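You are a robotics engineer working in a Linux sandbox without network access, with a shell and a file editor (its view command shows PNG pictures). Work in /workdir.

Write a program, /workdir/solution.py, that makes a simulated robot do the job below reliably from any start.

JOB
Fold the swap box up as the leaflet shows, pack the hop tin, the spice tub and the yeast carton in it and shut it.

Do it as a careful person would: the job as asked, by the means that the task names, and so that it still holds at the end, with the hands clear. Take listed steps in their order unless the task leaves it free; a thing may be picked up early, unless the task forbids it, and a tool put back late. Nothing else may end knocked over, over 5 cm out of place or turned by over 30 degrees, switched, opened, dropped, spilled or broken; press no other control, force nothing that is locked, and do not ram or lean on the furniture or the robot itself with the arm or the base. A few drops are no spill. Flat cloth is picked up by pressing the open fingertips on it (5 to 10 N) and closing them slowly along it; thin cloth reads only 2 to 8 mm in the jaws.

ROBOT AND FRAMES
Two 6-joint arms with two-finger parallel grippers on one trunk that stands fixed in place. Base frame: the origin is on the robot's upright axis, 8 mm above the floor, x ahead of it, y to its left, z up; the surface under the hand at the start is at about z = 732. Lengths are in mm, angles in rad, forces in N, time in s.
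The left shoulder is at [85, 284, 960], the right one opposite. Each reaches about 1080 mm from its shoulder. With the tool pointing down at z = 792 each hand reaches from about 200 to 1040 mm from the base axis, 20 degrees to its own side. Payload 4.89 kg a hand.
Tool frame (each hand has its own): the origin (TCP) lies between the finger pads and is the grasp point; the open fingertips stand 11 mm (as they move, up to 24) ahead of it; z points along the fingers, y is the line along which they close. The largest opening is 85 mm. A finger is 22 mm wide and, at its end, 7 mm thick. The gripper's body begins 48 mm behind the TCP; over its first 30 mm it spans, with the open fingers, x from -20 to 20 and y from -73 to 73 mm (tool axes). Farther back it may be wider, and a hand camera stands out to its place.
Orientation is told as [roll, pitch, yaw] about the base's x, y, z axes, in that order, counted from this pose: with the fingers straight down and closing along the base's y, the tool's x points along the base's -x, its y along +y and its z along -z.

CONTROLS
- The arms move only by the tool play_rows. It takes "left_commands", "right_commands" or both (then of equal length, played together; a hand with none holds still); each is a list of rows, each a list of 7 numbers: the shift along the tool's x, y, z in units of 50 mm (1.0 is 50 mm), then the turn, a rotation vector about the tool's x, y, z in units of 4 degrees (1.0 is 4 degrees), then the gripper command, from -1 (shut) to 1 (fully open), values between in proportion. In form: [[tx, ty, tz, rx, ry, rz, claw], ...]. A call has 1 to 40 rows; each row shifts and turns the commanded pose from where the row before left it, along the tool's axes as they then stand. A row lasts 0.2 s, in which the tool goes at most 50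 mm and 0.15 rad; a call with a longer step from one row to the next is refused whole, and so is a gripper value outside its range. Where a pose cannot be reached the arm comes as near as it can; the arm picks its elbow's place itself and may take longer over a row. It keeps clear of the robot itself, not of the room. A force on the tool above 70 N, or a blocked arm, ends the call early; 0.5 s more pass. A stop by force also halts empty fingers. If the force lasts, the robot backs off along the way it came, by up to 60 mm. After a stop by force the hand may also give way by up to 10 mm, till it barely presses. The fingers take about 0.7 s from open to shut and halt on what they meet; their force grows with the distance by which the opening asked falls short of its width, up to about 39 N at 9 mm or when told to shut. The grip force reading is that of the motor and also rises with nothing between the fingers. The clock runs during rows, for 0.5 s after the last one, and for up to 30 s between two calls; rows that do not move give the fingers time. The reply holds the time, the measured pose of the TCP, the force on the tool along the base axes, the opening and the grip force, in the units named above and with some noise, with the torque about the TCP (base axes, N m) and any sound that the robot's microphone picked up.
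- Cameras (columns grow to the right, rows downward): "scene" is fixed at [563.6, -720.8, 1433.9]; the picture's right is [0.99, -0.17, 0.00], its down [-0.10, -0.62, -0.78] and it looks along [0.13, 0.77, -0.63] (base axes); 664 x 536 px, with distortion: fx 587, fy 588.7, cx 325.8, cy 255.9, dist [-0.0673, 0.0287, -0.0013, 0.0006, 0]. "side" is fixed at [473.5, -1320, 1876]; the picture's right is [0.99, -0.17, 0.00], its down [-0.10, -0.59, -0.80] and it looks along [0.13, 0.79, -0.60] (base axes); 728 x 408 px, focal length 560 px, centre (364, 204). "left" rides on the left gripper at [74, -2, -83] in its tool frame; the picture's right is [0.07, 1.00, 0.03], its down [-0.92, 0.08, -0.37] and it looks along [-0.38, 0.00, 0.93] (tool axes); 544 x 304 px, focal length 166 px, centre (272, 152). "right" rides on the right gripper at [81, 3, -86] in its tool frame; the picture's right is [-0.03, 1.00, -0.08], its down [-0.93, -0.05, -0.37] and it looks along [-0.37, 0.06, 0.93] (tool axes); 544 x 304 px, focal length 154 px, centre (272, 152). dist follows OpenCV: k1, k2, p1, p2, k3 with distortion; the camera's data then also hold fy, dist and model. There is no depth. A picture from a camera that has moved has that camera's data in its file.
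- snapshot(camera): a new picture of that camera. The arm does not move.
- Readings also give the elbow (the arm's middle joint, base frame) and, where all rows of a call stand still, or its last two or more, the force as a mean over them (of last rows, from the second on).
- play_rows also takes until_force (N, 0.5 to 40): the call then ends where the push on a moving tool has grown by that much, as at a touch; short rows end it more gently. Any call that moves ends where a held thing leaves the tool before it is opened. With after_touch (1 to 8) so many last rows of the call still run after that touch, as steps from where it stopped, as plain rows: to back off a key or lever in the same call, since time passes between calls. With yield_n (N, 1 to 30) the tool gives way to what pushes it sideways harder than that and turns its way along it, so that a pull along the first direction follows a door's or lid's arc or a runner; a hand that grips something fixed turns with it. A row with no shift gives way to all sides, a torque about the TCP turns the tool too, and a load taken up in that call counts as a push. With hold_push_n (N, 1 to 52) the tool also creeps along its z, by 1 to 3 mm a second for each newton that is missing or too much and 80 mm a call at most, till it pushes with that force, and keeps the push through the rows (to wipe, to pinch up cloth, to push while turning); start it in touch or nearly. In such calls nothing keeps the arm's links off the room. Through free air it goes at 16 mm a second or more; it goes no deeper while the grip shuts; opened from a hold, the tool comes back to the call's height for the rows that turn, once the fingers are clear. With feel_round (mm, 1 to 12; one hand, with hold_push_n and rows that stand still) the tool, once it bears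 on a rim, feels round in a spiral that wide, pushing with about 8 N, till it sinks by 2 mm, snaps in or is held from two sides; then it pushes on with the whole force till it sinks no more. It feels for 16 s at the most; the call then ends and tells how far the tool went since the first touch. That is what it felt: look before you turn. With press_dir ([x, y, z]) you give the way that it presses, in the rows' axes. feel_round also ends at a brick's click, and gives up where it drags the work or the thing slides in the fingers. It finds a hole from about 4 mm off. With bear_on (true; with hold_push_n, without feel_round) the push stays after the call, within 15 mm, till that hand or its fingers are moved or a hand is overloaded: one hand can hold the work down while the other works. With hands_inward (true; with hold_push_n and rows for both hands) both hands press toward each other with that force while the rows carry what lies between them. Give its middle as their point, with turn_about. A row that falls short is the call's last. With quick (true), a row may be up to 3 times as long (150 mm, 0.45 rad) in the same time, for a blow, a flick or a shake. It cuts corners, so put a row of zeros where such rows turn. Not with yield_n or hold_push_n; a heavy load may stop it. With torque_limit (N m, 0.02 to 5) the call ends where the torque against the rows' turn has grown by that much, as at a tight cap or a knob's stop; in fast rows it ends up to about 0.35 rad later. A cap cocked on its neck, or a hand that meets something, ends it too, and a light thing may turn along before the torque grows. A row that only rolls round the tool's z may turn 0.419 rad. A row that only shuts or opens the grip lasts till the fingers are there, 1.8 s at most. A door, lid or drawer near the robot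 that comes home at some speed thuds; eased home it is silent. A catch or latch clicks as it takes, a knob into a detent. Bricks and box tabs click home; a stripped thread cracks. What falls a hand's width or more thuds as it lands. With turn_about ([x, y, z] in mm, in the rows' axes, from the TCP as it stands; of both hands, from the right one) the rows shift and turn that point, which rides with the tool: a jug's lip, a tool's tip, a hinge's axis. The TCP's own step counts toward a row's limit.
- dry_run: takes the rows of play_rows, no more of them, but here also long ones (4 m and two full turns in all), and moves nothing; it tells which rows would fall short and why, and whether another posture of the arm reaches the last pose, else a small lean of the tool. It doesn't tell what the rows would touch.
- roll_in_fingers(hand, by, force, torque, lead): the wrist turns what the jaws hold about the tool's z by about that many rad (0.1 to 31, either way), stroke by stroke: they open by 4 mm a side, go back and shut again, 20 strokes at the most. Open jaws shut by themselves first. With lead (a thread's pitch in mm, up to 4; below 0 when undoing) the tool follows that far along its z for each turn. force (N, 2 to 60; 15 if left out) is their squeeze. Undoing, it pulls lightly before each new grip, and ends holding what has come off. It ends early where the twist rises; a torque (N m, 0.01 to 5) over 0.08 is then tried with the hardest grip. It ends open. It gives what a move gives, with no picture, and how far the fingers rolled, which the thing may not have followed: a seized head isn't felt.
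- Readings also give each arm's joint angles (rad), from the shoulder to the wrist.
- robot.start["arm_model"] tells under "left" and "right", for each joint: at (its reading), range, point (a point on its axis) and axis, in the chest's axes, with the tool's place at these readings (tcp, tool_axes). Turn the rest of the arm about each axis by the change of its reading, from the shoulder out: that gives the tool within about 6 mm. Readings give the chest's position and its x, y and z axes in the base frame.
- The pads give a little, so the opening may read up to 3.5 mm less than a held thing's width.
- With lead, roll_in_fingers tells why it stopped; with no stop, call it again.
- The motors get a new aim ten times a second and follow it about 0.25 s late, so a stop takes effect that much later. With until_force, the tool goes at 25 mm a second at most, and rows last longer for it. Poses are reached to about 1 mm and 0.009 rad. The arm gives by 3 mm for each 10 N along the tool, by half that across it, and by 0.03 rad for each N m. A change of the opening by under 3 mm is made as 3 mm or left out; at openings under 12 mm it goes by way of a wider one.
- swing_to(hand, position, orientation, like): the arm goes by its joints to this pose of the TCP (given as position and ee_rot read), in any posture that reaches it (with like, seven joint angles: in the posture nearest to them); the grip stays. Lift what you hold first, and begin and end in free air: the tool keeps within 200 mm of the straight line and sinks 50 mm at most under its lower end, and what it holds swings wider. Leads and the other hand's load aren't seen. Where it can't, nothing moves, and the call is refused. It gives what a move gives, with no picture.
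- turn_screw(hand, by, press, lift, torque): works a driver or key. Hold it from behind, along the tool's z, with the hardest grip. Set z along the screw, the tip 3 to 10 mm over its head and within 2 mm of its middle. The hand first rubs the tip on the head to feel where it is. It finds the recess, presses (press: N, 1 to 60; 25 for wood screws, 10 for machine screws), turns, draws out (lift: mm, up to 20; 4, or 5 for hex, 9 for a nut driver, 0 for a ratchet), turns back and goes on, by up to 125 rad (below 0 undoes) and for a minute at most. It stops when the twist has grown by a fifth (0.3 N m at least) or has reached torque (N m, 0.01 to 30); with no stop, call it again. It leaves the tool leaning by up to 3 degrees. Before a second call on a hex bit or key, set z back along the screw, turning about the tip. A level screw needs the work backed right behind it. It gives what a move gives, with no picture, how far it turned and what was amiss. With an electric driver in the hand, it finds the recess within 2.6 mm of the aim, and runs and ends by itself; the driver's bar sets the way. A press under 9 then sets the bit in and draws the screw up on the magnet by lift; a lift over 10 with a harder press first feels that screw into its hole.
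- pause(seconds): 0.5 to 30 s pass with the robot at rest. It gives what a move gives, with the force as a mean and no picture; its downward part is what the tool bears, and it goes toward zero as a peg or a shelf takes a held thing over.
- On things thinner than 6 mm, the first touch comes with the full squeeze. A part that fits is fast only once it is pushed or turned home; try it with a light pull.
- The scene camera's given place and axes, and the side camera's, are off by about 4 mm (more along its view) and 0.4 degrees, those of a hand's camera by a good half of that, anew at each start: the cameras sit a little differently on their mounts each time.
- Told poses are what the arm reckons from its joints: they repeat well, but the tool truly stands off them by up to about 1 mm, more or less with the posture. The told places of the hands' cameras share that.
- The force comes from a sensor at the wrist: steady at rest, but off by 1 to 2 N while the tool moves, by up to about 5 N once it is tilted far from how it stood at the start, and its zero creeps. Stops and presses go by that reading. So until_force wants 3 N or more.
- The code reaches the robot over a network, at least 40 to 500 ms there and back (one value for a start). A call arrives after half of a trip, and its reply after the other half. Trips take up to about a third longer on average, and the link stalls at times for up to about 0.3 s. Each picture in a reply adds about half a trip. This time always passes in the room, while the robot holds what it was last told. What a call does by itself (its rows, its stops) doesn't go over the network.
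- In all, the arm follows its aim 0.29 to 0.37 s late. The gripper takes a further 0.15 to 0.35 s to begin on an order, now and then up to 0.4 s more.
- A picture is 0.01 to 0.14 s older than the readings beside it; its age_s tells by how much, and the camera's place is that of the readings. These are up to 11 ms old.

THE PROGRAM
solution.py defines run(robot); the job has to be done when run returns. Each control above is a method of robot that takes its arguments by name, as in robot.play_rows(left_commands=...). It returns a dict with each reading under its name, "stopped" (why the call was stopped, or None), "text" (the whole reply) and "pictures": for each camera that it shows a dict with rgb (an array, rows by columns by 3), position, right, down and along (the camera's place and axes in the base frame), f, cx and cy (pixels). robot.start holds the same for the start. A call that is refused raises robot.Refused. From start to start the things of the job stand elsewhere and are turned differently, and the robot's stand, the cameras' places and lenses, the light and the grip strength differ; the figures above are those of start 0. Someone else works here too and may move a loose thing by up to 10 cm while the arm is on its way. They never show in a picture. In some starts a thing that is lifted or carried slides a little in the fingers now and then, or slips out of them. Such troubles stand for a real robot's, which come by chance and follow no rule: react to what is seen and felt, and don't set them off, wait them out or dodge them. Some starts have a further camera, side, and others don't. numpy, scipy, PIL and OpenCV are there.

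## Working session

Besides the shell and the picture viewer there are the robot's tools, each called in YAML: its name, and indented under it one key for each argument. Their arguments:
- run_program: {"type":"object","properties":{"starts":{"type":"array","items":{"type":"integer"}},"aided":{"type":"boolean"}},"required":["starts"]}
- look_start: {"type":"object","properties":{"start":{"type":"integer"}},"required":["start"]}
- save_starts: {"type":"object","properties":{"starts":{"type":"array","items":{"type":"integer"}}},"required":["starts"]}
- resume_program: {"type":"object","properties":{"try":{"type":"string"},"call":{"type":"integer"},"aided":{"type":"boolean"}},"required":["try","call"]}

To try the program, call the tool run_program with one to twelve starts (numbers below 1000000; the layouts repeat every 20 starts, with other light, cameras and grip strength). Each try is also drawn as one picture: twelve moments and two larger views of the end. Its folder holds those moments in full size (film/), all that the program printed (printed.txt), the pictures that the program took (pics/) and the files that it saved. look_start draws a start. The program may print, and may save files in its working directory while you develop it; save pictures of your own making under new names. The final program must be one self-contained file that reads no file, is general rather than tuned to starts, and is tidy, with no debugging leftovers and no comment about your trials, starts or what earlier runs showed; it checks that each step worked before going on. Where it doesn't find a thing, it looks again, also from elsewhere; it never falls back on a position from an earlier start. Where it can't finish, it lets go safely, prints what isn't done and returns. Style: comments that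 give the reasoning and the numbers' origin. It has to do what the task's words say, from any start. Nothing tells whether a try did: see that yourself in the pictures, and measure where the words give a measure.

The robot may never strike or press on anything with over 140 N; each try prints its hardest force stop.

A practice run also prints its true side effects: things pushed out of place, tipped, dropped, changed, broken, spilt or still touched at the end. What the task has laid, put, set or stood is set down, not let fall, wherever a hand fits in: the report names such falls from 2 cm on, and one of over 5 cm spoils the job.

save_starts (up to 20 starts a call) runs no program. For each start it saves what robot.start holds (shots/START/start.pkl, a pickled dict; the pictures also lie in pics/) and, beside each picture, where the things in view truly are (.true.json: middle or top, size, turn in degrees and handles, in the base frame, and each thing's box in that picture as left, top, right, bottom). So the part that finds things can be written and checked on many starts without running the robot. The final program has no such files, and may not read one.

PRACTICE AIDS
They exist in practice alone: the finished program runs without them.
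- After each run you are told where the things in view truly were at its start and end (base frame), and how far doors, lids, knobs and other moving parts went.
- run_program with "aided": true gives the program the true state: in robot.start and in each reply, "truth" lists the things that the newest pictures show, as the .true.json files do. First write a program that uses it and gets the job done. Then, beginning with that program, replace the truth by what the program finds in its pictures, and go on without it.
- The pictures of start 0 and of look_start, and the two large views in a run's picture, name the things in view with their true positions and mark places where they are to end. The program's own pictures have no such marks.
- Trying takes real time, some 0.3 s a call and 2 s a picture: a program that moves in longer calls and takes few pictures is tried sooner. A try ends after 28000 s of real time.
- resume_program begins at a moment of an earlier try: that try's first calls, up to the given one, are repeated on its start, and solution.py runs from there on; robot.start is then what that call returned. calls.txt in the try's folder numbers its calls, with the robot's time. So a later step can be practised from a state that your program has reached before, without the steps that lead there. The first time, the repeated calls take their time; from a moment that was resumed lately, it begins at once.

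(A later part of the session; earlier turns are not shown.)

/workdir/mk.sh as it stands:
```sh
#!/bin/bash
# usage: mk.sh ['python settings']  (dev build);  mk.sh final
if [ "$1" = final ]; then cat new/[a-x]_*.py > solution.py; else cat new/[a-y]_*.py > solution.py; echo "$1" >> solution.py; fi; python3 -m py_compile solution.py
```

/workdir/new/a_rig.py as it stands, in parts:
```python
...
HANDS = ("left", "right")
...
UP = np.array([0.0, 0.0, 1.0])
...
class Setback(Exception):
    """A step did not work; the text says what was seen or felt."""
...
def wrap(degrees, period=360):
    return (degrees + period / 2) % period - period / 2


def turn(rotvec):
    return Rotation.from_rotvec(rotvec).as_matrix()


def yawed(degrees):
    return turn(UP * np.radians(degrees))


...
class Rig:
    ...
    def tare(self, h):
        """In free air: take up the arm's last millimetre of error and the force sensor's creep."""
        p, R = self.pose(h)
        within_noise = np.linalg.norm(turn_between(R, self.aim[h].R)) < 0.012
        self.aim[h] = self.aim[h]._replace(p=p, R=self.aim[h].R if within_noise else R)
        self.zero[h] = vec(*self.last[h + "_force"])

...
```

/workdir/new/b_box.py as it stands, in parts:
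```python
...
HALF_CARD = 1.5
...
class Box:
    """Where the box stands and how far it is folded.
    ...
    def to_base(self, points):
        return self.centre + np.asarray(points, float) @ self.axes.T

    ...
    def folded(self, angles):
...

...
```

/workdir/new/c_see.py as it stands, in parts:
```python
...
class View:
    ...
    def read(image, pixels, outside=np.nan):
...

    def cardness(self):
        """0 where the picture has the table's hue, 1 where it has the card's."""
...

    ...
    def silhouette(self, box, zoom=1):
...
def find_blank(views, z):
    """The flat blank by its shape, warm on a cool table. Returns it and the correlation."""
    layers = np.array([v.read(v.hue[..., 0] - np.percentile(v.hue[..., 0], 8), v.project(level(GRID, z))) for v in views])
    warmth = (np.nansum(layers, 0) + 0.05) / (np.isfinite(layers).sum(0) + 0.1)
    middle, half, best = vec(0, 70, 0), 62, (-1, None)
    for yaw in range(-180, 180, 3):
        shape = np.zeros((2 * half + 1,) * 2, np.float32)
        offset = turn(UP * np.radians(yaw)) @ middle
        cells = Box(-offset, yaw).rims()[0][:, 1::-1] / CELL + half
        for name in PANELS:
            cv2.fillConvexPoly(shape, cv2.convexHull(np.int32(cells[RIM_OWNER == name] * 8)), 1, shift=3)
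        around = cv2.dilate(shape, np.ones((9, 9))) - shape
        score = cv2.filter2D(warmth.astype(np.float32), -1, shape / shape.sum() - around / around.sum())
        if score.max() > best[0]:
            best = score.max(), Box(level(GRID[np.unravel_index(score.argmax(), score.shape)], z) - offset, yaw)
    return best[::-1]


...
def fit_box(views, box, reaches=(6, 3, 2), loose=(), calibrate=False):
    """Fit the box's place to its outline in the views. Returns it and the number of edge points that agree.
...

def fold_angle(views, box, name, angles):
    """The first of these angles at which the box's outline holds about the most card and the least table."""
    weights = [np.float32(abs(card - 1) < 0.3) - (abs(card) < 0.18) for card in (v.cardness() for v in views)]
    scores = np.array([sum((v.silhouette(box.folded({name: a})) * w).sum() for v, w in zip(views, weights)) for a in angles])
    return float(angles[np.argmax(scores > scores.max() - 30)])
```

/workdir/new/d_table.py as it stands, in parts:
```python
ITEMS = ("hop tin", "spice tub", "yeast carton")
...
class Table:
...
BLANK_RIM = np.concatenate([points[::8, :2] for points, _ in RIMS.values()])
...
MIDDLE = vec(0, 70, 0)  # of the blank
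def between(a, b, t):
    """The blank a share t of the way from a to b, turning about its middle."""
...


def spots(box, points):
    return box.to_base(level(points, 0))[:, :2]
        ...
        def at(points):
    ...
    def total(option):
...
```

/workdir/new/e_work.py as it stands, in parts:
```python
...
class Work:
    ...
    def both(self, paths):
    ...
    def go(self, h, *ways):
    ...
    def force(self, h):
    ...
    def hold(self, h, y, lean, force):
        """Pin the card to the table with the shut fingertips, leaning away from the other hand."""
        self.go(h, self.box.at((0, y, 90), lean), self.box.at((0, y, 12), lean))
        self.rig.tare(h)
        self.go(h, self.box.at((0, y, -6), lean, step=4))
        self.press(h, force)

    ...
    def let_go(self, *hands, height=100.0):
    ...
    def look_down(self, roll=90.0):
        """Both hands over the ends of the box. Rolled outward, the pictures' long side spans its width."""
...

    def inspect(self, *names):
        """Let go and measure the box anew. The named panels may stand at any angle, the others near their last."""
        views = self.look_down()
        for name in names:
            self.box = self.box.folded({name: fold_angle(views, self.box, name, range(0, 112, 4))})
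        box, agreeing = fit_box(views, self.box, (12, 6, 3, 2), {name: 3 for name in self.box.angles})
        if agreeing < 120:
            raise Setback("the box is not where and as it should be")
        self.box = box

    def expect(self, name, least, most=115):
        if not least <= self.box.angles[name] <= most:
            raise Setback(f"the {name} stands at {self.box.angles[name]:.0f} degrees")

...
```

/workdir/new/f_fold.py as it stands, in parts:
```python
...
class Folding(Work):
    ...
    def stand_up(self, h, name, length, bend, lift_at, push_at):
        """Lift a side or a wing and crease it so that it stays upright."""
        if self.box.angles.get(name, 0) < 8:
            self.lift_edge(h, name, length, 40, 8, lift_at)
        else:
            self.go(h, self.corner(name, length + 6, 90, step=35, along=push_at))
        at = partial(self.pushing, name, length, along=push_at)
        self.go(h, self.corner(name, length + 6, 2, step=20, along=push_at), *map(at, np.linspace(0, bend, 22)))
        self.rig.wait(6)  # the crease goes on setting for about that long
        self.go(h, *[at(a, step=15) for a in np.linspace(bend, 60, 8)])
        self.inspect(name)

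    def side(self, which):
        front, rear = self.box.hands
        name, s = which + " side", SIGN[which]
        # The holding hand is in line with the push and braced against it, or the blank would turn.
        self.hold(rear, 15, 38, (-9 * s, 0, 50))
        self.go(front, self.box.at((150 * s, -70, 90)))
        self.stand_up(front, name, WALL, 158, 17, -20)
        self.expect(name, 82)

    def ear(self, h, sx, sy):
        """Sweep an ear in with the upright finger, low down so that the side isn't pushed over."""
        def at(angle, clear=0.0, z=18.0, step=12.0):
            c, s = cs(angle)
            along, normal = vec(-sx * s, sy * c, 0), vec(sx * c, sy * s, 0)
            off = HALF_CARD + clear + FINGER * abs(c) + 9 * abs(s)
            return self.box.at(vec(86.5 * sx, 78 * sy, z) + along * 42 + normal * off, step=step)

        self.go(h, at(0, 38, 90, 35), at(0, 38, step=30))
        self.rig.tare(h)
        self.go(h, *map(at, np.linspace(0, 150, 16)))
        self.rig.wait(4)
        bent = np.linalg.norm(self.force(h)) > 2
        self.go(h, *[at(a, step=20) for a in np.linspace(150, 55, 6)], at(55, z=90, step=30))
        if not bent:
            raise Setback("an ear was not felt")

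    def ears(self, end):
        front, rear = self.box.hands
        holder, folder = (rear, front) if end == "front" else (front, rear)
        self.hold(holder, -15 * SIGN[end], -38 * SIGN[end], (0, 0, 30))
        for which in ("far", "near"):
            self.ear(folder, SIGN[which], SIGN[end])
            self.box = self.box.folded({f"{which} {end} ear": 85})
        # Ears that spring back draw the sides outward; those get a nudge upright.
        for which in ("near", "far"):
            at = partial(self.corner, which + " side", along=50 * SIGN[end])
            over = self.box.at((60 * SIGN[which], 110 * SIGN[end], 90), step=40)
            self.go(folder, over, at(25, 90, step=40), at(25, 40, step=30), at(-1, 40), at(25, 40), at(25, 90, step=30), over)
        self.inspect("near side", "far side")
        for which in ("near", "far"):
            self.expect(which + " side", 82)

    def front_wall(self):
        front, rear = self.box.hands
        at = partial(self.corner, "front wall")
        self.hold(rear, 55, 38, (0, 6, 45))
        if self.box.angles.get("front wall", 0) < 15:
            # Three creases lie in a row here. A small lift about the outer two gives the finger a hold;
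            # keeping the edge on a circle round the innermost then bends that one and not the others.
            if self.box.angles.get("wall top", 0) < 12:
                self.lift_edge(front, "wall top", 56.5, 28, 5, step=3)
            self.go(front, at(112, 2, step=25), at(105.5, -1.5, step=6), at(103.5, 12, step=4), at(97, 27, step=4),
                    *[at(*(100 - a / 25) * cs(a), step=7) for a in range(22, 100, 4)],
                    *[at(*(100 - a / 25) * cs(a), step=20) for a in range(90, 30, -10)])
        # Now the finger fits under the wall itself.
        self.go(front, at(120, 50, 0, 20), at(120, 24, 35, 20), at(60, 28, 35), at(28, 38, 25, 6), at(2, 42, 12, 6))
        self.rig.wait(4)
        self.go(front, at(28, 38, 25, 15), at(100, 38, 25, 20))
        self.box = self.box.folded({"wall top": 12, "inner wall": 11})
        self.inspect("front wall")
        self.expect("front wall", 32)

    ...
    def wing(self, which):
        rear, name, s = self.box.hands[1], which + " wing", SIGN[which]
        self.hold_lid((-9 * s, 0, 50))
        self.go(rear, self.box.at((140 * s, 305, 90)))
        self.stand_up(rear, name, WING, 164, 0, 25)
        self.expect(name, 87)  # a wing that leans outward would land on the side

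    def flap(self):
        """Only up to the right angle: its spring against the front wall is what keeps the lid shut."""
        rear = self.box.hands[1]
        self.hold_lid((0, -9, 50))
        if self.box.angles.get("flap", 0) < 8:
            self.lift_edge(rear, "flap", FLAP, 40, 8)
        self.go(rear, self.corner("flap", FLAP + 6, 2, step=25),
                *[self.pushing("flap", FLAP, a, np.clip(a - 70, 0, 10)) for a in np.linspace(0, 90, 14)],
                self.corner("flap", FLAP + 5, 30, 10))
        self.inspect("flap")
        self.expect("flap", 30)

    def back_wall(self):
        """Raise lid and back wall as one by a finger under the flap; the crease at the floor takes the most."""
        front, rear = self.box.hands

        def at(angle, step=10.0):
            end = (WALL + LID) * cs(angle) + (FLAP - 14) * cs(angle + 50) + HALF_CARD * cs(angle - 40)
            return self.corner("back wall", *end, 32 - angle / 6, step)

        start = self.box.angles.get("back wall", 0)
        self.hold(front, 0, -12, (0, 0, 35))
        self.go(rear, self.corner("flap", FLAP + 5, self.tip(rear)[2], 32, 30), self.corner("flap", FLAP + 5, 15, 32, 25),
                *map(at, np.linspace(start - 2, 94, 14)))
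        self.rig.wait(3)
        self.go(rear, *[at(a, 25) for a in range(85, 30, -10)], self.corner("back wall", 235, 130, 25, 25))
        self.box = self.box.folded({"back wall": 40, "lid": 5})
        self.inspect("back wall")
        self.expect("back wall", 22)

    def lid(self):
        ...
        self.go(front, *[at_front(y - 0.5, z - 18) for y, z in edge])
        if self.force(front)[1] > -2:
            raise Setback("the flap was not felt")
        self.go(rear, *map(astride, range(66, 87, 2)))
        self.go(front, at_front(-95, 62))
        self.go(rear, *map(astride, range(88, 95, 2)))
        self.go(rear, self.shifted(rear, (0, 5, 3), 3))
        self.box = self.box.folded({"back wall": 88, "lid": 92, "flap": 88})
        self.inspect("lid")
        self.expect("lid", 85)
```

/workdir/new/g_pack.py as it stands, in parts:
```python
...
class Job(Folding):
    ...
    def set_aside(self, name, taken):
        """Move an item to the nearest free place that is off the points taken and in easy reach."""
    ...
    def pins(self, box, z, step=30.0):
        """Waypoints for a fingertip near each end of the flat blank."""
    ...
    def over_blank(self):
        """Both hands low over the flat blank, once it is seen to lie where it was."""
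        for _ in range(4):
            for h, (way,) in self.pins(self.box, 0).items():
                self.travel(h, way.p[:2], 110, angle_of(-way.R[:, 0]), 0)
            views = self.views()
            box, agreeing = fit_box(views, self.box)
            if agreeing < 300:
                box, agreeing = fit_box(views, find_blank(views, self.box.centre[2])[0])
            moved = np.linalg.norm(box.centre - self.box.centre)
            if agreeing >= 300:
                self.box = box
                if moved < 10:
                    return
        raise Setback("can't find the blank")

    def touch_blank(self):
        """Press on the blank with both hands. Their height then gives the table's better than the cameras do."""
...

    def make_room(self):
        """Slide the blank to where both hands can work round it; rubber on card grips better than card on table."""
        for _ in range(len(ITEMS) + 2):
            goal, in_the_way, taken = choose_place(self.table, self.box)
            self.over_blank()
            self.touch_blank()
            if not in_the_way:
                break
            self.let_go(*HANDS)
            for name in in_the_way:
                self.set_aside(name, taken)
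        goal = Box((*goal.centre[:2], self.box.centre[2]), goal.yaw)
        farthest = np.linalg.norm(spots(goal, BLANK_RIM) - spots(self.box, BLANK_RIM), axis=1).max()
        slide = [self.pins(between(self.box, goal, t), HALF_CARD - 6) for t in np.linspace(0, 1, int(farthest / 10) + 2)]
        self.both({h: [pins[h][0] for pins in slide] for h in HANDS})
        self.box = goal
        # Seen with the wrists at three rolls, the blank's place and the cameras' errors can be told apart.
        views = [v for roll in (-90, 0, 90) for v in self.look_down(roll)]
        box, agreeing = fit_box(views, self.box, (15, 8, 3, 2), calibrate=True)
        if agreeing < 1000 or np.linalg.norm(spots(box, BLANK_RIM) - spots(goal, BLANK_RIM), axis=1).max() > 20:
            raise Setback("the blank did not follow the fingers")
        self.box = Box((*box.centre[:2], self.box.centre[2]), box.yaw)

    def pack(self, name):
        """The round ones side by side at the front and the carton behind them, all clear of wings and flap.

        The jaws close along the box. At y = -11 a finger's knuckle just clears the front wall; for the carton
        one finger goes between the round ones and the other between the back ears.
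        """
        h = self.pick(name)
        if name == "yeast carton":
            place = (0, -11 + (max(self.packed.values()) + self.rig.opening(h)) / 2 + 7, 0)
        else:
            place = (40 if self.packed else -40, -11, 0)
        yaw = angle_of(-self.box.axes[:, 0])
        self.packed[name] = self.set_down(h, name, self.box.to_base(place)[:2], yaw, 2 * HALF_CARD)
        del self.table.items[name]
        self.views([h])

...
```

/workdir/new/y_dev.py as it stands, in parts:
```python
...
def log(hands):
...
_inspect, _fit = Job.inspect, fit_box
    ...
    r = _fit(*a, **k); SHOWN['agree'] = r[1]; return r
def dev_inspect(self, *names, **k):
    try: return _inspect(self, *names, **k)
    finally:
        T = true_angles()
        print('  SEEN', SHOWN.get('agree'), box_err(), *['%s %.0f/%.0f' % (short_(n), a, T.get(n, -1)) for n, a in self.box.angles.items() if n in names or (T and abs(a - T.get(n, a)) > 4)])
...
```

```bash
cd /workdir && cat new/d_table.py; cat runs/042_start42*/log.txt | cut -c1-200 | tail -70
```

```text
ITEMS = ("hop tin", "spice tub", "yeast carton")
ITEM_HEIGHT = 22.0  # all three, give or take a tenth

# An item on the table: middle, direction of its long side (degrees; None for a round one), width.
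Item = namedtuple("Item", "xy yaw width")


def item_radius(name, item):
    """Of the circle round an item; the carton is 1.6 times as long as it is wide."""
    return item.width / 2 * (np.hypot(1, 1.6) if name == "yeast carton" else 1)


def disc(radius):
    n = int(radius / CELL)
    shape = np.float32(np.hypot(*np.mgrid[-n:n + 1, -n:n + 1]) * CELL <= radius)
    return shape / shape.sum()


def covered(box):
    """The cells of the top view that lie under the box."""
    mask = np.zeros(GRID.shape[:2], np.uint8)
    cells = (box.rims()[0][:, :2] - GRID[0, 0])[:, ::-1] / CELL
    for name in PANELS:
        cv2.fillConvexPoly(mask, cv2.convexHull(np.int32(cells[RIM_OWNER == name] * 8)), 1, shift=3)
    return mask > 0


def clearance(mask):
    """For each cell the distance to the mask in mm, below zero inside it."""
    return (ndimage.distance_transform_edt(~mask) - ndimage.distance_transform_edt(mask)) * CELL


def lookup(field, xy):
    cell = np.clip(np.rint((xy - GRID[0, 0]) / CELL).astype(int), 0, np.array(field.shape) - 1)
    return field[cell[..., 0], cell[..., 1]]


def item_outline(x, z):
    """Corner points of a round item (x, y, width) or of the carton (x, y, width, length, yaw)."""
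    if len(x) == 3:
        foot = cs(np.arange(0, 360, 10)).T * x[2] / 2
    else:
        foot = np.array([cs(x[4]) * x[3] * i + cs(x[4] + 90) * x[2] * j for i in (-0.5, 0.5) for j in (-0.5, 0.5)])
    return np.concatenate([level(x[:2] + foot, z + h) for h in (0, ITEM_HEIGHT)])


def fit_item(view, bare, name, xy, z):
    """Fit the item's shape to the patch that hides the table at xy. Returns it and the share of the rim that fits."""
    middle, rays = view.project(vec(*xy, z + ITEM_HEIGHT / 2)), cs(np.arange(0, 360, 5)).T
    steps = np.arange(0, 120, 0.5)
    free = view.read(bare, middle + rays[:, None] * steps[:, None], 0) > 0.5
    rim = (middle + rays * (steps[free.argmax(1)] - 2)[:, None])[free.any(1)]  # blur widens the patch by 2 pixels
    if len(rim) < 20 or free[:, :4].any():
        return None, 0.0
    size = vec(42.5, 67) if name == "yeast carton" else vec(50)

    def misses(x):
        hull = cv2.convexHull(np.float32(np.nan_to_num(view.project(item_outline(x, z)))))
        return np.array([cv2.pointPolygonTest(hull, (float(u), float(v)), True) for u, v in rim])

    starts = [np.r_[xy, size, yaw] for yaw in (200, 245, 290, 335)] if len(size) == 2 else [np.r_[xy, size]]
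    best = None
    for start in starts:
        fit = optimize.least_squares(lambda d: np.r_[misses(start + d - 10), (d - 10)[2:2 + len(size)] / 3],
                                     np.full(len(start), 10.0), loss="cauchy", f_scale=1.5, diff_step=0.01, max_nfev=30)
        if best is None or fit.cost < best[0]:
            best = fit.cost, start + fit.x - 10
    x = best[1]
    if (abs(x[2:2 + len(size)] / size - 1) > 0.22).any():
        return None, 0.0
    return Item(x[:2], x[4] if len(x) > 3 else None, x[2]), (abs(misses(x)) < 1.5).sum() / len(rays)


class Table:
    """The top view of the table, put together from views from above."""

    def __init__(self, views, box):
        self.z = box.centre[2] - HALF_CARD
        bare = [v.bare() for v in views]

        def seen_through(height):
            return np.any([v.read(m, v.project(level(GRID, self.z + height)), 0) > 0.5 for v, m in zip(views, bare)], 0)

        blank = clearance(covered(box)) < 20
        labels, _ = ndimage.label(ndimage.binary_opening(seen_through(0), iterations=2) | blank)
        free = (labels == lookup(labels, box.centre[:2])) & ~blank
        top = np.zeros(free.shape, np.uint8)
        cv2.fillConvexPoly(top, cv2.convexHull(np.int32(np.argwhere(free)[:, ::-1])), 1)
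        self.edge = clearance(top == 0)
        # Something stands where no line of sight to bare table passes close above the top.
        solid = (self.edge > 15) & ~seen_through(12) & ~blank
        self.items = {}
        for name in ITEMS:
            seen = [s for v in views for s in self.sightings(v, name, self.edge > 0)]
            groups = [[(other, weight) for other, weight in seen if np.linalg.norm(other.xy - item.xy) < 15] for item, _ in seen]
            self.__dict__.setdefault('score', {})[name] = sorted({round(sum(w for _, w in g), 2) for g in groups})[::-1]
            if groups:
                self.items[name] = max(max(groups, key=lambda g: sum(w for _, w in g)), key=lambda s: s[1])[0]
                solid &= np.linalg.norm(GRID - self.items[name].xy, axis=-1) > 58
        self.tall = clearance(ndimage.binary_opening(solid, np.ones((3, 3))))

    def sightings(self, view, name, region):
        """What has the item's colour and shape within a region of the top view, each with how well it fits."""
        bare, seen = view.bare(), []
        colour = view.read(view.shows(name), view.project(level(GRID, self.z + 16)), 0) * region
        hidden = view.read(bare, view.project(level(GRID, self.z + ITEM_HEIGHT / 2)), 0) < 0.5
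        score = cv2.filter2D(colour, -1, disc(30)) * (clearance(~hidden) > 14)
        for _ in range(4):
            if score.max() > 0.03:
                xy = GRID[np.unravel_index(score.argmax(), score.shape)]
                seen.append(fit_item(view, bare, name, xy, self.z))
                score *= np.linalg.norm(GRID - xy, axis=-1) > 65
        return [(item, share) for item, share in seen if share > 0.5]


def spread_over(x0, x1, y0, y1):
    """Points at most 25 mm apart all over a rectangle."""
    return np.array([(x, y) for x in np.linspace(x0, x1, int((x1 - x0) / 25) + 2)
                     for y in np.linspace(y0, y1, int((y1 - y0) / 25) + 2)])


# The room that folding takes, in the box's frame. Fingertips come down on the table up to 30 mm outside
# the edges that they lift; higher up the hand is 40 mm wider, and leaning wrists stand out at both ends.
BLANK_RIM = np.concatenate([points[::8, :2] for points, _ in RIMS.values()])
LOW_ROOM = np.concatenate([spread_over(-170, 170, -150, 275), spread_over(-85, 85, -225, 365)])
HIGH_ROOM = np.concatenate([spread_over(-180, 180, -150, 290), spread_over(-100, 100, -380, 490)])
MIDDLE = vec(0, 70, 0)  # of the blank


def between(a, b, t):
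    """The blank a share t of the way from a to b, turning about its middle."""
    yaw = a.yaw + t * ((b.yaw - a.yaw + 180) % 360 - 180)
    return Box(a.to_base(MIDDLE) * (1 - t) + b.to_base(MIDDLE) * t - turn(UP * np.radians(yaw)) @ MIDDLE, yaw)


def spots(box, points):
    return box.to_base(level(points, 0))[:, :2]


def choose_place(table, box):
    """Where the blank is best folded, and the points on the table that sliding it there and folding it take."""
    centres = GRID[60:150:2, 120:260:2].reshape(-1, 2)  # 400 to 850 mm ahead, 350 mm to either side
    across = 0 if box.mirrored else 180
    radii = {name: item_radius(name, item) for name, item in table.items.items()}

    def costs(centres, yaw):
        def at(points):
            return centres[:, None] + spots(Box((0, 0, 0), yaw), np.array(points, float))

        def short(have, want):
            return np.maximum(want - have.min(1), 0)

        # Wrists that roll a quarter turn either way allow 30 degrees from lying straight across.
        askew = abs((yaw - across + 180) % 360 - 180)
        cost = 0.1 * askew ** 2 + 10 * max(askew - 24, 0) ** 2
        cost = cost + short(lookup(table.tall, at(HIGH_ROOM)), 25) ** 2
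        cost += short(lookup(table.edge, at([(86, -191), (86, 333)])), 35) ** 2
        cost += 0.1 * short(lookup(table.edge, at([(170, -138), (170, 280)])), 25) ** 2
        for h, work in zip(box.hands, ([(-160, 17), (160, 17), (0, -260), (0, 222)], [(-160, 120), (160, 220), (0, 400), (0, 0)])):
            reach = np.linalg.norm(at(work) - SHOULDER[h], axis=-1)
            cost += 0.1 * short(-reach, -760) ** 2 + 0.1 * short(reach, 400) ** 2
        for name, item in table.items.items():
            gap = np.linalg.norm(at(LOW_ROOM) - item.xy, axis=-1) - radii[name]
            cost += np.minimum(0.2 * short(gap, 50) ** 2, 400)
        return cost

    options = [(costs(box.centre[None, :2], box.yaw)[0] - 60, box)]  # not worth sliding it for less
    for yaw in across + np.arange(-30, 31, 3):
        cost = costs(centres, yaw) + 0.2 * np.linalg.norm(centres - box.centre[:2], axis=1)
        options += [(cost[i], Box((*centres[i], box.centre[2]), yaw)) for i in np.argsort(cost)[:40]]

    def sweep(goal):
        return np.concatenate([spots(between(box, goal, t), BLANK_RIM) for t in np.linspace(0, 1, 13)])

    def in_the_way(goal):
        def gap(points, name):
            return np.linalg.norm(points - table.items[name].xy, axis=1).min() - radii[name]

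        return [name for name in table.items if gap(spots(goal, LOW_ROOM), name) < 10
                or gap(sweep(goal), name) < min(10, gap(spots(box, BLANK_RIM), name) - 2)]

    def total(option):
        cost, goal = option
        scrape = min(10, lookup(table.tall, spots(box, BLANK_RIM)).min()) - lookup(table.tall, sweep(goal)).min()
        return cost + 300 * len(in_the_way(goal)) + 200 * max(scrape, 0)

    best = min(options, key=total)
    table.cost = best[0], total(best)
    goal = best[1]
    return goal, in_the_way(goal), np.concatenate([sweep(goal), spots(goal, LOW_ROOM)])
#74 131s make_room K [ 48.7 229.9   1.1] [-2.7  6.2 11.5] F [ 23.7 -78.4   1.4] [ 4.9  5.3 15.3] BOX [ -9.4 -12.8   0.7   3.3]
#75 135s make_room/look_down F [   0.2 -109.9  130. ] [-0.1  1.  -1. ] K [  0.3 250.6 130.1] [-0.3  0.2 -0.8] BOX [ 2.   5.   0.7 -2. ]
#78 139s make_room/look_down F [  -0.2 -110.   129.6] [ 0.  -0.3  0.5] K [  0.4 250.5 130.1] [0.3 0.1 0.2] BOX [ 2.   5.   0.7 -2. ]
#81 143s make_room/look_down F [  -0.3 -109.8  129.7] [ 0.6 -0.2 -0.1] K [ -0.2 250.  130.1] [-0.3 -0.3  0.1] BOX [ 2.   5.   0.7 -2. ]
== 2 fold up the near side #83 t=143
#84 148s side/hold K [ 0.  14.3 11.5] [-0.7 -1.   0.1]
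#85 149s side/hold K [-0.2 14.6  3.7] [ 5.1  0.4 19.3]
#86 151s side/hold/press K [-0.1 14.6  3.9] [-2.  -0.1 44.9]
#87 152s side/hold/press K [-0.2 14.6  4. ] [-8.  -2.1 48.2]
#88 155s side F [150.8 -69.7  91.2] [-0.9 -0.4 -0.3]
#89 157s side/stand_up/lift_edge F [158.8  17.5   5.1] [-0.3 -0.6  0.1]
#90 160s side/stand_up/lift_edge F [139.6  17.7  30.8] [22.7 -0.9 11.4] ns=37
#91 162s side/stand_up/lift_edge F [156.7  17.5   2.2] [-0.6  0.7  0.3] ns=14
#92 168s side/stand_up F [ 64.3 -19.7  22.7] [13.9 -0.9 17.5] nbe=-26 nfe=-26 ns=147
#93 174s side/stand_up F [ 62.  -19.8  18.6] [5.8 0.1 7.2] nbe=-57 nfe=-57 ns=154
#94 177s side/stand_up F [124.6 -19.7  32.7] [-0.9  0.5  0.3] nbe=-30 nfe=-30 ns=90
#95 182s side/stand_up/inspect/look_down F [  -1.  -110.   129.4] [ 0.   0.5 -0.1] K [ -0.5 250.3 130.6] [0.  0.5 0.1]
  SEEN 399 [-1.  -0.1  0.7 -0.1] ns 113/90
== 3 fold up the far side #97 t=182
#98 186s side/hold K [ 0.2 14.4 11.7] [-0.9 -0.4 -0.1]
#99 188s side/hold K [ 0.7 15.2  3.4] [ 5.7 -0.4 19.1]
#100 189s side/hold/press K [ 0.6 15.2  3.5] [14.7  3.  48.9]
#101 190s side/hold/press K [ 0.5 15.3  3.6] [ 8.4  0.8 47.5]
#102 194s side F [-150.1  -70.4   89.3] [ 0.3  0.2 -0.1]
#103 196s side/stand_up/lift_edge F [-157.2   16.6    4.4] [-0.1 -0.1  0. ]
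#104 199s side/stand_up/lift_edge F [-139.   17.   34.] [-15.9  -0.5   7.3] fs=41
#105 201s side/stand_up/lift_edge F [-157.4   17.3    1.9] [-0.1  0.1  0. ] fs=16
#106 207s side/stand_up F [-66.3 -19.9  24.7] [-11.2  -0.6  14.2] fbe=-20 ffe=-20 fs=145
#107 213s side/stand_up F [-64.1 -20.   20.8] [-4.8 -0.7  9. ] fbe=-46 ffe=-46 fs=151
#108 216s side/stand_up F [-125.1  -19.9   31.9] [-0.2 -0.2  0.1] fbe=-21 ffe=-21 fs=88
#109 222s side/stand_up/inspect/look_down F [  -0.2 -109.5  128.6] [-0.9 -0.1  0.1] K [  0.4 250.  130.2] [ 1.5  0.3 -0.4]
  SEEN 324 [-0.8  0.7  0.7  0.2] ns 114/90 fs 87/88
== 4 fold in the front ears #111 t=222
#112 226s ears/hold K [ 0.1 14.9 11.8] [-1.4  0.2  0. ]
#113 227s ears/hold K [ 0.1 14.9  3.8] [ 5.5  1.4 18.8]
#114 228s ears/hold/press K [ 0.1 15.   3.9] [ 2.9 -2.4 28.8]
#115 229s ears/hold/press K [ 0.1 15.   3.9] [ 1.4 -0.5 29. ]
#116 233s ears/ear F [-135.9 -120.    18.5] [ 1.2 -0.1  0.2]
#117 237s ears/ear F [-52.3 -48.8  18.7] [-0.  -0.8 -0.2] ffe=146 fs=86
#118 242s ears/ear F [-52.2 -49.   18.7] [-0.  -0.5  0. ]
#119 245s ears/ear F [ -62.2 -114.1   89.6] [-0.2  0.  -1. ] ffe=84 fs=84
!! SETBACK an ear was not felt
fold in the front ears: an ear was not felt
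#120 248s back_off K [  0.4  16.1 109.9] [-0.  -0.7  0.6] F [ -64.1 -114.   110.3] [-0.1  0.  -1.3]
== 4 fold in the front ears #120 t=248
#121 250s ears/hold K [-0.3 15.8 12.4] [ 0.6 -0.9  0.5]
#122 252s ears/hold K [ 0.3 14.9  3.6] [ 4.   4.8 21.3]
#123 252s ears/hold/press K [ 0.2 15.   3.7] [ 1.7 -0.7 26.9]
#124 253s ears/hold/press K [ 0.2 15.   3.7] [ 1.9 -0.9 29.1]
#125 255s ears/ear F [-137.1 -119.9   18.7] [-0.8 -0.1 -0.3]
#126 260s ears/ear F [-52.6 -49.2  18.1] [ 0.8 -0.2  0.7] ffe=144
#127 264s ears/ear F [-52.5 -49.3  18. ] [ 0.6 -0.   0.3]
#128 268s ears/ear F [ -62.3 -114.8   89.3] [0.5 0.3 0.1] ffe=85
!! SETBACK an ear was not felt
fold in the front ears: an ear was not felt
#129 271s back_off K [  1.2  14.9 109.7] [-0.6  0.8 -0.5] F [ -64.2 -115.1  109.7] [ 0.1  0.5 -0.5]
== 4 fold in the front ears #129 t=271
#130 272s ears/hold K [ 0.5 14.9 12.3] [-0.5  0.7  0.2]
#131 274s ears/hold K [ 0.3 14.7  3.8] [ 5.4  2.1 21. ]
#132 275s ears/hold/press K [ 0.2 14.6  3.8] [ 3.5  2.4 27.2]
#133 276s ears/hold/press K [ 0.3 14.7  3.9] [-1.8 -1.5 28.5]
#134 278s ears/ear F [-137.9 -119.7   18. ] [0.  0.4 0.2]
#135 282s ears/ear F [-51.7 -49.2  17.8] [ 0.4 -1.  -0.1] ffe=143 fs=82
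#136 287s ears/ear F [-51.7 -49.2  17.9] [ 0.6 -0.4  0.4]
#137 290s ears/ear F [ -61.4 -114.7   89. ] [ 0.2  0.3 -0.6] ffe=85
!! SETBACK an ear was not felt
fold in the front ears: an ear was not felt
#138 293s back_off K [  1.1  14.7 109.7] [ 0.3  0.5 -0.5] F [ -62.5 -115.2  108.8] [ 0.4 -0.  -0.7]
Not done: fold in the front ears, fold in the back ears, fold up the front wall, roll the inner wall over, fold up the near wing, fold up the far wing, fold up the flap, fold up the back wall, pack th
END t=293 real=441 bw=0 fbe=-21 ffe=85 fs=82 fwg=0 f=0 fw=0 iw=-0 l=-0 nbe=-30 nfe=-30 ns=90 nwg=0 wt=0 hop [145. 561.   9.] t0 spi [-184. -229.    9.] t0 yea [186. 375.   9.] t0
```

```bash
cd /workdir && cat > ed.py <<'EOF'
def sub(f,a,b):
    p='/workdir/new/'+f; s=open(p).read(); assert s.count(a)==1,(f,s.count(a),a[:60]); open(p,'w').write(s.replace(a,b))
def subdef(f,start,end,b):
    p='/workdir/new/'+f; s=open(p).read(); assert s.count(start)==1,(f,s.count(start),start); i=s.index(start); j=s.index(end,i+1) if end else len(s); open(p,'w').write(s[:i]+b+s[j:])
EOF
cat > /tmp/e.py <<'EOF'
exec(open('/workdir/ed.py').read())
subdef('c_see.py','def fold_angle',None,'''def likeliest(views, boxes):
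    """The first of these boxes whose outline holds about the most card and the least table."""
    weights = [np.float32(abs(card - 1) < 0.3) - (abs(card) < 0.18) for card in (v.cardness() for v in views)]
    scores = np.array([sum((v.silhouette(box) * w).sum() for v, w in zip(views, weights)) for box in boxes])
    return boxes[np.argmax(scores > scores.max() - 30)]
''')
sub('c_see.py','turn(UP * np.radians(yaw)) @ middle','yawed(yaw) @ middle')
sub('d_table.py',"""            self.__dict__.setdefault('score', {})[name] = sorted({round(sum(w for _, w in g), 2) for g in groups})[::-1]
""","")
sub('d_table.py',"""    best = min(options, key=total)
    table.cost = best[0], total(best)
    goal = best[1]
""","""    goal = min(options, key=total)[1]
""")
sub('d_table.py','''    yaw = a.yaw + t * ((b.yaw - a.yaw + 180) % 360 - 180)
    return Box(a.to_base(MIDDLE) * (1 - t) + b.to_base(MIDDLE) * t - turn(UP * np.radians(yaw)) @ MIDDLE, yaw)
''','''    yaw = a.yaw + t * wrap(b.yaw - a.yaw)
    return Box(a.to_base(MIDDLE) * (1 - t) + b.to_base(MIDDLE) * t - yawed(yaw) @ MIDDLE, yaw)
''')
sub('d_table.py','abs((yaw - across + 180) % 360 - 180)','abs(wrap(yaw - across))')
sub('d_table.py','''def choose_place(table, box):
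    """Where the blank is best folded, and the points on the table that sliding it there and folding it take."""''','''def apart(a, b):
    """How far the rim of the blank lies apart between two places, at the most."""
    return np.linalg.norm(spots(a, BLANK_RIM) - spots(b, BLANK_RIM), axis=1).max()


def choose_place(table, box):
    """Where the blank is best folded, the items in its way, and the points that sliding and folding it take."""''')
subdef('e_work.py','    def inspect','    def expect','''    def inspect(self, expected):
        """Let go and measure the box anew. The panels just folded are looked for at all angles, the expected first."""
        views, box = self.look_down(), self.box.folded(expected)
        for name in expected:
            angles = sorted(range(-48 if "ear" in name else 0, 112, 4), key=lambda a: abs(a - expected[name]))
            box = likeliest(views, [box.folded({name: a}) for a in angles])
        box, agreeing = fit_box(views, box, (12, 6, 3, 2), {name: 3 for name in box.angles})
        if agreeing < 120:
            raise Setback("the box is not where and as it should be")
        self.box = box

''')
sub('f_fold.py','''        self.go(h, *[at(a, step=15) for a in np.linspace(bend, 60, 8)])
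        self.inspect(name)
''','''        self.go(h, *[at(a, step=15) for a in np.linspace(bend, 60, 8)])
''')
sub('f_fold.py','''17, -20)
''','''17, -20)
        self.inspect({name: 88, which + " front ear": -24, which + " back ear": -24})  # bending it splays the ears
''')
sub('f_fold.py','''        bent = np.linalg.norm(self.force(h)) > 2
''','')
sub('f_fold.py','''        if not bent:
            raise Setback("an ear was not felt")
''','')
sub('f_fold.py','''        self.rig.tare(h)
        self.go(h, *map(at, np.linspace(0, 150, 16)))''','''        self.go(h, *map(at, np.linspace(0, 150, 16)))''')
sub('f_fold.py','''        self.go(h, at(0, 38, 90, 35), at(0, 38, step=30))
        self.go(h, *map(at, np.linspace(0, 150, 16)))''','''        self.go(h, at(0, 38, 90, 35), at(0, 38, step=30), *map(at, np.linspace(0, 150, 16)))''')
sub('f_fold.py','''            self.box = self.box.folded({f"{which} {end} ear": 85})
''','')
sub('f_fold.py','''        self.inspect("near side", "far side")
        for which in ("near", "far"):
''','''        self.inspect({f"near {end} ear": 84, f"far {end} ear": 84, "near side": 88, "far side": 88})
        for which in ("near", "far"):
            self.expect(f"{which} {end} ear", 60)
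''')
sub('f_fold.py','''        self.inspect("front wall")
        self.expect("front wall", 32)''','''        self.inspect({"front wall": 48})
        self.expect("front wall", 32)''')
sub('f_fold.py','''        self.inspect("front wall")
        if not''','''        self.inspect({"front wall": 88})
        if not''')
sub('f_fold.py','''164, 0, 25)
''','''164, 0, 25)
        self.inspect({name: 92})
''')
sub('f_fold.py','self.inspect("flap")','self.inspect({"flap": 40})')
sub('f_fold.py','''        self.box = self.box.folded({"back wall": 40, "lid": 5})
        self.inspect("back wall")''','''        self.box = self.box.folded({"back wall": 40, "lid": 5})
        self.inspect({"back wall": 36})''')
sub('f_fold.py','self.inspect("lid")','self.inspect({"lid": 92})')
sub('g_pack.py','self.inspect("back wall")','self.inspect({"back wall": 36})')
subdef('g_pack.py','''            views = self.views()
            box, agreeing = fit_box(views, self.box)''','            moved =','''            views = self.views()
            guesses = self.box, find_blank(views, self.box.centre[2])[0]
            box, agreeing = max((fit_box(views, guess) for guess in guesses), key=lambda fit: fit[1])
''')
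subdef('g_pack.py','    def make_room','    def pack','''    def slide_blank(self, goal):
        """Rubber on card grips better than card on table; still, the blank lags by about a sixth of the way."""
        for _ in range(4):
            if apart(self.box, goal) < 10:
                return
            self.touch_blank()
            goal = Box((*goal.centre[:2], self.box.centre[2]), goal.yaw)
            shares = np.linspace(0, 1, int(apart(self.box, goal) / 10) + 2)
            slide = [self.pins(between(self.box, goal, t), HALF_CARD - 6) for t in shares]
            self.both({h: [pins[h][0] for pins in slide] for h in HANDS})
            self.box = goal
            self.over_blank()
        raise Setback("the blank does not follow the fingers")

    def make_room(self):
        """Slide the blank to where both hands can work round it, once no item is in its way."""
        self.over_blank()
        self.touch_blank()
        self.let_go(*HANDS, height=20)
        for _ in range(len(ITEMS) + 2):
            goal, in_the_way, taken = choose_place(self.table, self.box)
            if not in_the_way:
                break
            self.set_aside(in_the_way[0], taken)
            self.over_blank()
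        self.slide_blank(goal)
        # Seen with the wrists at three rolls, the blank's place and the cameras' errors can be told apart.
        views = [v for roll in (-90, 0, 90) for v in self.look_down(roll)]
        box, agreeing = fit_box(views, self.box, calibrate=True)
        if agreeing < 1000:
            raise Setback("the blank is not where it was")
        self.box = Box((*box.centre[:2], self.box.centre[2]), box.yaw)

''')
sub('y_dev.py','''def dev_inspect(self, *names, **k):
    try: return _inspect(self, *names, **k)''','''def dev_inspect(self, names, **k):
    try: return _inspect(self, names, **k)''')
EOF
python3 /tmp/e.py && ./mk.sh && cat > sm.sh <<'EOF'
#!/bin/bash
# summary of logs: sm.sh RUN [pattern]
for d in /workdir/runs/$1*; do echo "--- $(basename $d)"; grep -hE "${2:-SEEN|!!|END|>>|Error}" $d/log.txt | cut -c1-${3:-230}; done
EOF
chmod +x sm.sh
```

```text
(no output)
```

run_program:
  starts: [42,43]
  aided: true

```text
start 42: the program ran to its end; ended at 525 s after 234 calls; force stops 0; side effects: none; picture: runs/043_start42/film.png
truly, at the start (base frame, mm): swap box middle [561.0, -7.0, 738.0], turned -27.0 degrees; hop tin middle [473.0, 452.0, 747.0], turned 119.0 degrees; swap box inside top [562.0, -5.0, 739.0], turned -27.0 degrees; spice tub middle [681.0, -217.0, 747.0], turned 115.0 degrees; yeast carton middle [425.0, 267.0, 747.0], turned -53.0 degrees; marmalade jar middle [621.0, 602.0, 790.0], turned 113.0 degrees; swap box front wall middle [512.0, -103.0, 738.0], turned to -0.0 degrees (shut 90.0, open 0.0); swap box wall top middle [498.0, -129.0, 738.0], turned to -0.0 degrees (shut 90.0, open 0.0); swap box lid flap middle [703.0, 269.0, 738.0], turned to 0.0 degrees (shut 90.0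, open 0.0); swap box right front ear middle [613.0, -154.0, 738.0], turned to -0.0 degrees (shut 90.0, open 0.0); swap box inner wall middle [485.0, -156.0, 738.0], turned to -0.0 degrees (shut 90.0, open 0.0); swap box left lid wing middle [568.0, 231.0, 738.0], turned to 0.0 degrees (shut 90.0, open 0.0); swap box right side middle [662.0, -58.0, 738.0], turned to -0.0 degrees (shut 90.0, open 0.0); swap box left front ear middle [412.0, -51.0, 738.0], turned to -0.0 degrees (shut 90.0, open 0.0); swap box lid middle [658.0, 181.0, 738.0], turned to 0.0 degrees (shut 90.0, open 0.0); swap box left side middle [461.0, 45.0, 738.0], turned to -0.0 degrees (shut 90.0, open 0.0)
truly, at the end (base frame, mm): swap box middle [609.0, -120.0, 738.0], turned 1.0 degrees; hop tin middle [473.0, 452.0, 747.0], turned 119.0 degrees; swap box inside top [609.0, -118.0, 740.0], turned 1.0 degrees; spice tub middle [773.0, -365.0, 747.0], turned 115.0 degrees; yeast carton middle [425.0, 267.0, 747.0], turned -53.0 degrees; swap box inner wall middle [612.0, -216.0, 797.0], turned to 71.0 degrees (shut 90.0, open 0.0); swap box wall top middle [612.0, -238.0, 781.0], turned to 31.7 degrees (shut 90.0, open 0.0); swap box front wall middle [612.0, -220.0, 758.0], turned to 47.5 degrees (shut 90.0, open 0.0); swap box right back ear middle [665.0, -37.0, 765.0], turned to 83.4 degrees (shut 90.0, open 0.0); swap box left back ear middle [550.0, -41.0, 764.0], turned to 85.4 degrees (shut 90.0, open 0.0); swap box left front ear middle [555.0, -201.0, 764.0], turned to 87.4 degrees (shut 90.0, open 0.0); swap box right front ear middle [669.0, -199.0, 765.0], turned to 85.8 degrees (shut 90.0, open 0.0); swap box back wall middle [607.0, -12.0, 738.0], turned to 0.0 degrees (shut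 90.0, open 0.0); swap box left side middle [523.0, -122.0, 765.0], turned to 90.4 degrees (shut 90.0, open 0.0); swap box right side middle [697.0, -118.0, 765.0], turned to 88.6 degrees (shut 90.0, open 0.0); swap box lid middle [604.0, 91.0, 738.0], turned to -0.0 degrees (shut 90.0, open 0.0)
truly, parts that move: swap box front wall turns from 90 (shut) to 0 (open) degrees: -0 at the start, -0 to 90.6 on the way, 47.5 at the end; swap box wall top turns from 90 (shut) to 0 (open) degrees: -0 at the start, -0.6 to 58.1 on the way, 31.7 at the end; swap box lid flap turns from 90 (shut) to 0 (open) degrees: 0 at the start, 0 to 0 on the way, 0 at the end; swap box right front ear turns from 90 (shut) to 0 (open) degrees: -0 at the start, -45.5 to 143.9 on the way, 85.8 at the end; swap box inner wall turns from 90 (shut) to 0 (open) degrees: -0 at the start, -0.5 to 123.6 on the way, 71 at the end; swap box left lid wing turns from 90 (shut) to 0 (open) degrees: 0 at the start, 0 to 0.1 on the way, 0.1 at the end; swap box right side turns from 90 (shut) to 0 (open) degrees: -0 at the start, -0 to 151.2 on the way, 88.6 at the end; swap box left front ear turns from 90 (shut) to 0 (open) degrees: -0 at the start, -58.9 to 149 on the way, 87.4 at the end

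start 43: the program ran to its end; ended at 735 s after 303 calls; force stops 0; side effects: none; picture: runs/043_start43/film.png
truly, at the start (base frame, mm): swap box middle [568.0, 27.0, 751.0], turned -160.0 degrees; hop tin middle [486.0, 364.0, 760.0], turned 44.0 degrees; swap box inside top [568.0, 26.0, 753.0], turned -160.0 degrees; spice tub middle [503.0, -379.0, 760.0], turned 165.0 degrees; yeast carton middle [632.0, 408.0, 760.0], turned -14.0 degrees; swap box right lid wing middle [546.0, -210.0, 751.0], turned to 0.0 degrees (shut 90.0, open 0.0); swap box lid middle [641.0, -171.0, 751.0], turned to 0.0 degrees (shut 90.0, open 0.0); swap box right back ear middle [499.0, -113.0, 751.0], turned to 0.0 degrees (shut 90.0, open 0.0); swap box lid flap middle [675.0, -263.0, 751.0], turned to 0.0 degrees (shut 90.0, open 0.0); swap box back wall middle [605.0, -74.0, 751.0], turned to -0.0 degrees (shut 90.0, open 0.0); swap box left lid wing middle [738.0, -138.0, 751.0], turned to 0.0 degrees (shut 90.0, open 0.0); swap box inner wall middle [510.0, 184.0, 751.0], turned to -0.0 degrees (shut 90.0, open 0.0); swap box left back ear middle [711.0, -34.0, 751.0], turned to 0.0 degrees (shut 90.0, open 0.0); marmalade jar middle [678.0, 524.0, 804.0], turned -156.0 degrees; swap box right side middle [462.0, -12.0, 751.0], turned to -0.0 degrees (shut 90.0, open 0.0); swap box wall top middle [520.0, 157.0, 751.0], turned to -0.0 degrees (shut 90.0, open 0.0)
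truly, at the end (base frame, mm): swap box middle [578.0, 72.0, 751.0], turned -175.0 degrees; hop tin middle [615.0, 85.0, 763.0], turned 49.0 degrees; swap box inside top [579.0, 71.0, 753.0], turned -175.0 degrees; spice tub middle [537.0, 80.0, 763.0], turned 173.0 degrees; yeast carton middle [581.0, 27.0, 763.0], turned 5.0 degrees; swap box wall top middle [572.0, 151.0, 804.0], turned to 94.1 degrees (shut 90.0, open 0.0); swap box front wall middle [572.0, 154.0, 778.0], turned to 89.5 degrees (shut 90.0, open 0.0); swap box inner wall middle [572.0, 147.0, 778.0], turned to 85.1 degrees (shut 90.0, open 0.0); swap box lid flap middle [573.0, 142.0, 776.0], turned to 85.0 degrees (shut 90.0, open 0.0); swap box left front ear middle [629.0, 155.0, 778.0], turned to 89.6 degrees (shut 90.0, open 0.0); swap box right front ear middle [515.0, 146.0, 778.0], turned to 89.6 degrees (shut 90.0, open 0.0); swap box lid middle [579.0, 65.0, 801.0], turned to 94.7 degrees (shut 90.0, open 0.0); swap box left lid wing middle [659.0, 74.0, 780.0], turned to 94.3 degrees (shut 90.0, open 0.0); swap box right lid wing middle [499.0, 61.0, 780.0], turned to 95.6 degrees (shut 90.0, open 0.0); swap box left side middle [665.0, 79.0, 778.0], turned to 89.7 degrees (shut 90.0, open 0.0); swap box right side middle [492.0, 65.0, 778.0], turned to 90.0 degrees (shut 90.0, open 0.0)
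truly, parts that move: swap box right lid wing turns from 90 (shut) to 0 (open) degrees: 0 at the start, 0 to 162.8 on the way, 95.6 at the end; swap box lid turns from 90 (shut) to 0 (open) degrees: 0 at the start, -0.1 to 94.7 on the way, 94.7 at the end; swap box right back ear turns from 90 (shut) to 0 (open) degrees: 0 at the start, -57.9 to 149.1 on the way, 89.5 at the end; swap box lid flap turns from 90 (shut) to 0 (open) degrees: 0 at the start, 0 to 98.4 on the way, 85 at the end; swap box back wall turns from 90 (shut) to 0 (open) degrees: -0 at the start, -0.1 to 90.5 on the way, 87.8 at the end; swap box left lid wing turns from 90 (shut) to 0 (open) degrees: 0 at the start, 0 to 160.7 on the way, 94.3 at the end; swap box inner wall turns from 90 (shut) to 0 (open) degrees: -0 at the start, -0 to 109.2 on the way, 85.1 at the end; swap box left back ear turns from 90 (shut) to 0 (open) degrees: 0 at the start, -46.7 to 145.1 on the way, 89.5 at the end
```

```bash
cd /workdir && ./sm.sh 043
```

```text
--- 043_start42
   >> stopped in row 7 (left hand): the force on the tool changed by as much as was asked; the commanded pose now lies on the row's line, as far along as th
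   >> stopped in row 7 (right hand): the force on the tool changed by as much as was asked; the commanded pose now lies on the row's line, as far along as t
   >> stopped in row 9 (right hand): the force on the tool changed by as much as was asked; the commanded pose now lies on the row's line, as far along as t
   >> stopped in row 7 (left hand): the force on the tool changed by as much as was asked; the commanded pose now lies on the row's line, as far along as th
   >> stopped in row 7 (right hand): the force on the tool changed by as much as was asked; the commanded pose now lies on the row's line, as far along as t
   >> stopped in row 7 (left hand): the force on the tool changed by as much as was asked; the commanded pose now lies on the row's line, as far along as th
   >> stopped in row 7 (right hand): the force on the tool changed by as much as was asked; the commanded pose now lies on the row's line, as far along as t
   >> stopped in row 7 (left hand): the force on the tool changed by as much as was asked; the commanded pose now lies on the row's line, as far along as th
   >> stopped in row 7 (right hand): the force on the tool changed by as much as was asked; the commanded pose now lies on the row's line, as far along as t
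  SEEN 478 [-0.8  0.2  0.7  0.2] ns 91/90 nfe -31/-31 nbe -30/-31
  SEEN 465 [-1.5 -0.2  0.7  0.4] fs 87/88 ffe -25/-21 fbe -21/-21
  SEEN 437 [-1.5 -0.4  0.7  0.5] ns 88/87 nfe 84/86 fs 87/88 ffe 84/83
  SEEN 391 [-1.2 -0.   0.7  0.5] ns 89/88 nbe 84/86 fs 87/89 fbe 84/84
  SEEN 385 [-0.6  0.1  0.7  0.3] fw 2/1
!! SETBACK the front wall stands at 2 degrees
  SEEN 399 [ 0.1 -0.4  0.7  0.4] wt 8/1 iw 7/22 fw 51/47
  SEEN 306 [-1.1 -0.2  0.7  0.6] wt 92/32 iw 88/71 fw 54/52
!! SETBACK the tabs did not click into their slots
   >> stopped in row 7 (right hand): the held thing left the tool; the commanded pose is now the measured one
!! SETBACK stopped in row 7 (right hand): the held thing left the tool; the commanded pose is now the measured one
   >> stopped in row 2 (right hand): the held thing left the tool; the commanded pose is now the measured one
   >> stopped in row 7 (right hand): the held thing left the tool; the commanded pose is now the measured one
!! SETBACK stopped in row 7 (right hand): the held thing left the tool; the commanded pose is now the measured one
END t=524 real=811 bw=0 fbe=83 ffe=86 fs=89 fwg=0 f=0 fw=48 iw=71 l=-0 nbe=85 nfe=87 ns=90 nwg=0 wt=32 hop [126. 574.   9.] t0 spi [-160. -248.    9.] t0 yea [177. 390.   9.] t0
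--- 043_start43
   >> stopped in row 7 (left hand): the force on the tool changed by as much as was asked; the commanded pose now lies on the row's line, as far along as th
   >> stopped in row 7 (right hand): the force on the tool changed by as much as was asked; the commanded pose now lies on the row's line, as far along as t
   >> stopped in row 7 (left hand): the force on the tool changed by as much as was asked; the commanded pose now lies on the row's line, as far along as th
   >> stopped in row 7 (right hand): the force on the tool changed by as much as was asked; the commanded pose now lies on the row's line, as far along as t
   >> stopped in row 7 (left hand): the force on the tool changed by as much as was asked; the commanded pose now lies on the row's line, as far along as th
   >> stopped in row 7 (right hand): the force on the tool changed by as much as was asked; the commanded pose now lies on the row's line, as far along as t
  SEEN 482 [-0.5  1.   0.6 -0.4] ns 91/90 nfe -30/-30 nbe -29/-30
  SEEN 467 [-0.7  0.4  0.6  0.3] fs 87/88 ffe -23/-22 fbe -21/-22
  SEEN 479 [-0.6  0.3  0.6  0.2] ns 88/87 nfe 84/86 fs 88/89 ffe 84/83
  SEEN 453 [-1.5  0.4  0.6  0.3] ns 89/88 nbe 84/86 fs 88/89 fbe 84/84
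  SEEN 444 [0.1 0.7 0.6 0.4] wt 3/-1 iw 2/10 fw 3/0
!! SETBACK the front wall stands at 3 degrees
  SEEN 441 [1.1 0.6 0.6 0.5] wt 6/2 iw 6/13 fw 49/48
   >> heard: click, click
  SEEN 375 [-0.4  0.5  0.6  0.4] fw 86/90
  SEEN 366 [ 0.7 -0.1  0.6  0.4] nwg 97/96
  SEEN 356 [-0.5  0.7  0.6  0.3] fwg 94/95
  SEEN 331 [ 0.3 -0.9  0.6  0.3] fw 84/90 f 44/39
  SEEN 425 [ 0.  -0.6  0.6  0.5] fw 85/90 f 44/40 bw 33/35
   >> stopped in row 9 (left hand): the force on the tool changed by as much as was asked; the commanded pose now lies on the row's line, as far along as th
   >> stopped in row 9 (right hand): the force on the tool changed by as much as was asked; the commanded pose now lies on the row's line, as far along as t
   >> stopped in row 9 (left hand): the force on the tool changed by as much as was asked; the commanded pose now lies on the row's line, as far along as th
  SEEN 415 [ 0.2 -0.7  0.6  0.5] fw 84/90 bw 35/34
   >> stopped in row 4 (right hand): the held thing left the tool; the commanded pose is now the measured one
!! SETBACK stopped in row 4 (right hand): the held thing left the tool; the commanded pose is now the measured one
  SEEN 279 [ 0.4 -0.2  0.6  0.4] nbe 85/90 fbe 84/89 fw 84/90 f 40/91 bw 84/87 l 0/87
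  SEEN 186 [ 0.8 -0.3  0.6  0.6] nbe 85/90 fbe 84/90 fw 84/90 l 92/95
END t=734 real=1084 bw=88 fbe=90 ffe=90 fs=90 fwg=94 f=85 fw=90 iw=85 l=95 nbe=90 nfe=90 ns=90 nwg=96 wt=94 hop [-38. -10.  12.] t0 spi [ 40. -12.  12.] t0 yea [ 1. 45. 12.] t0
```

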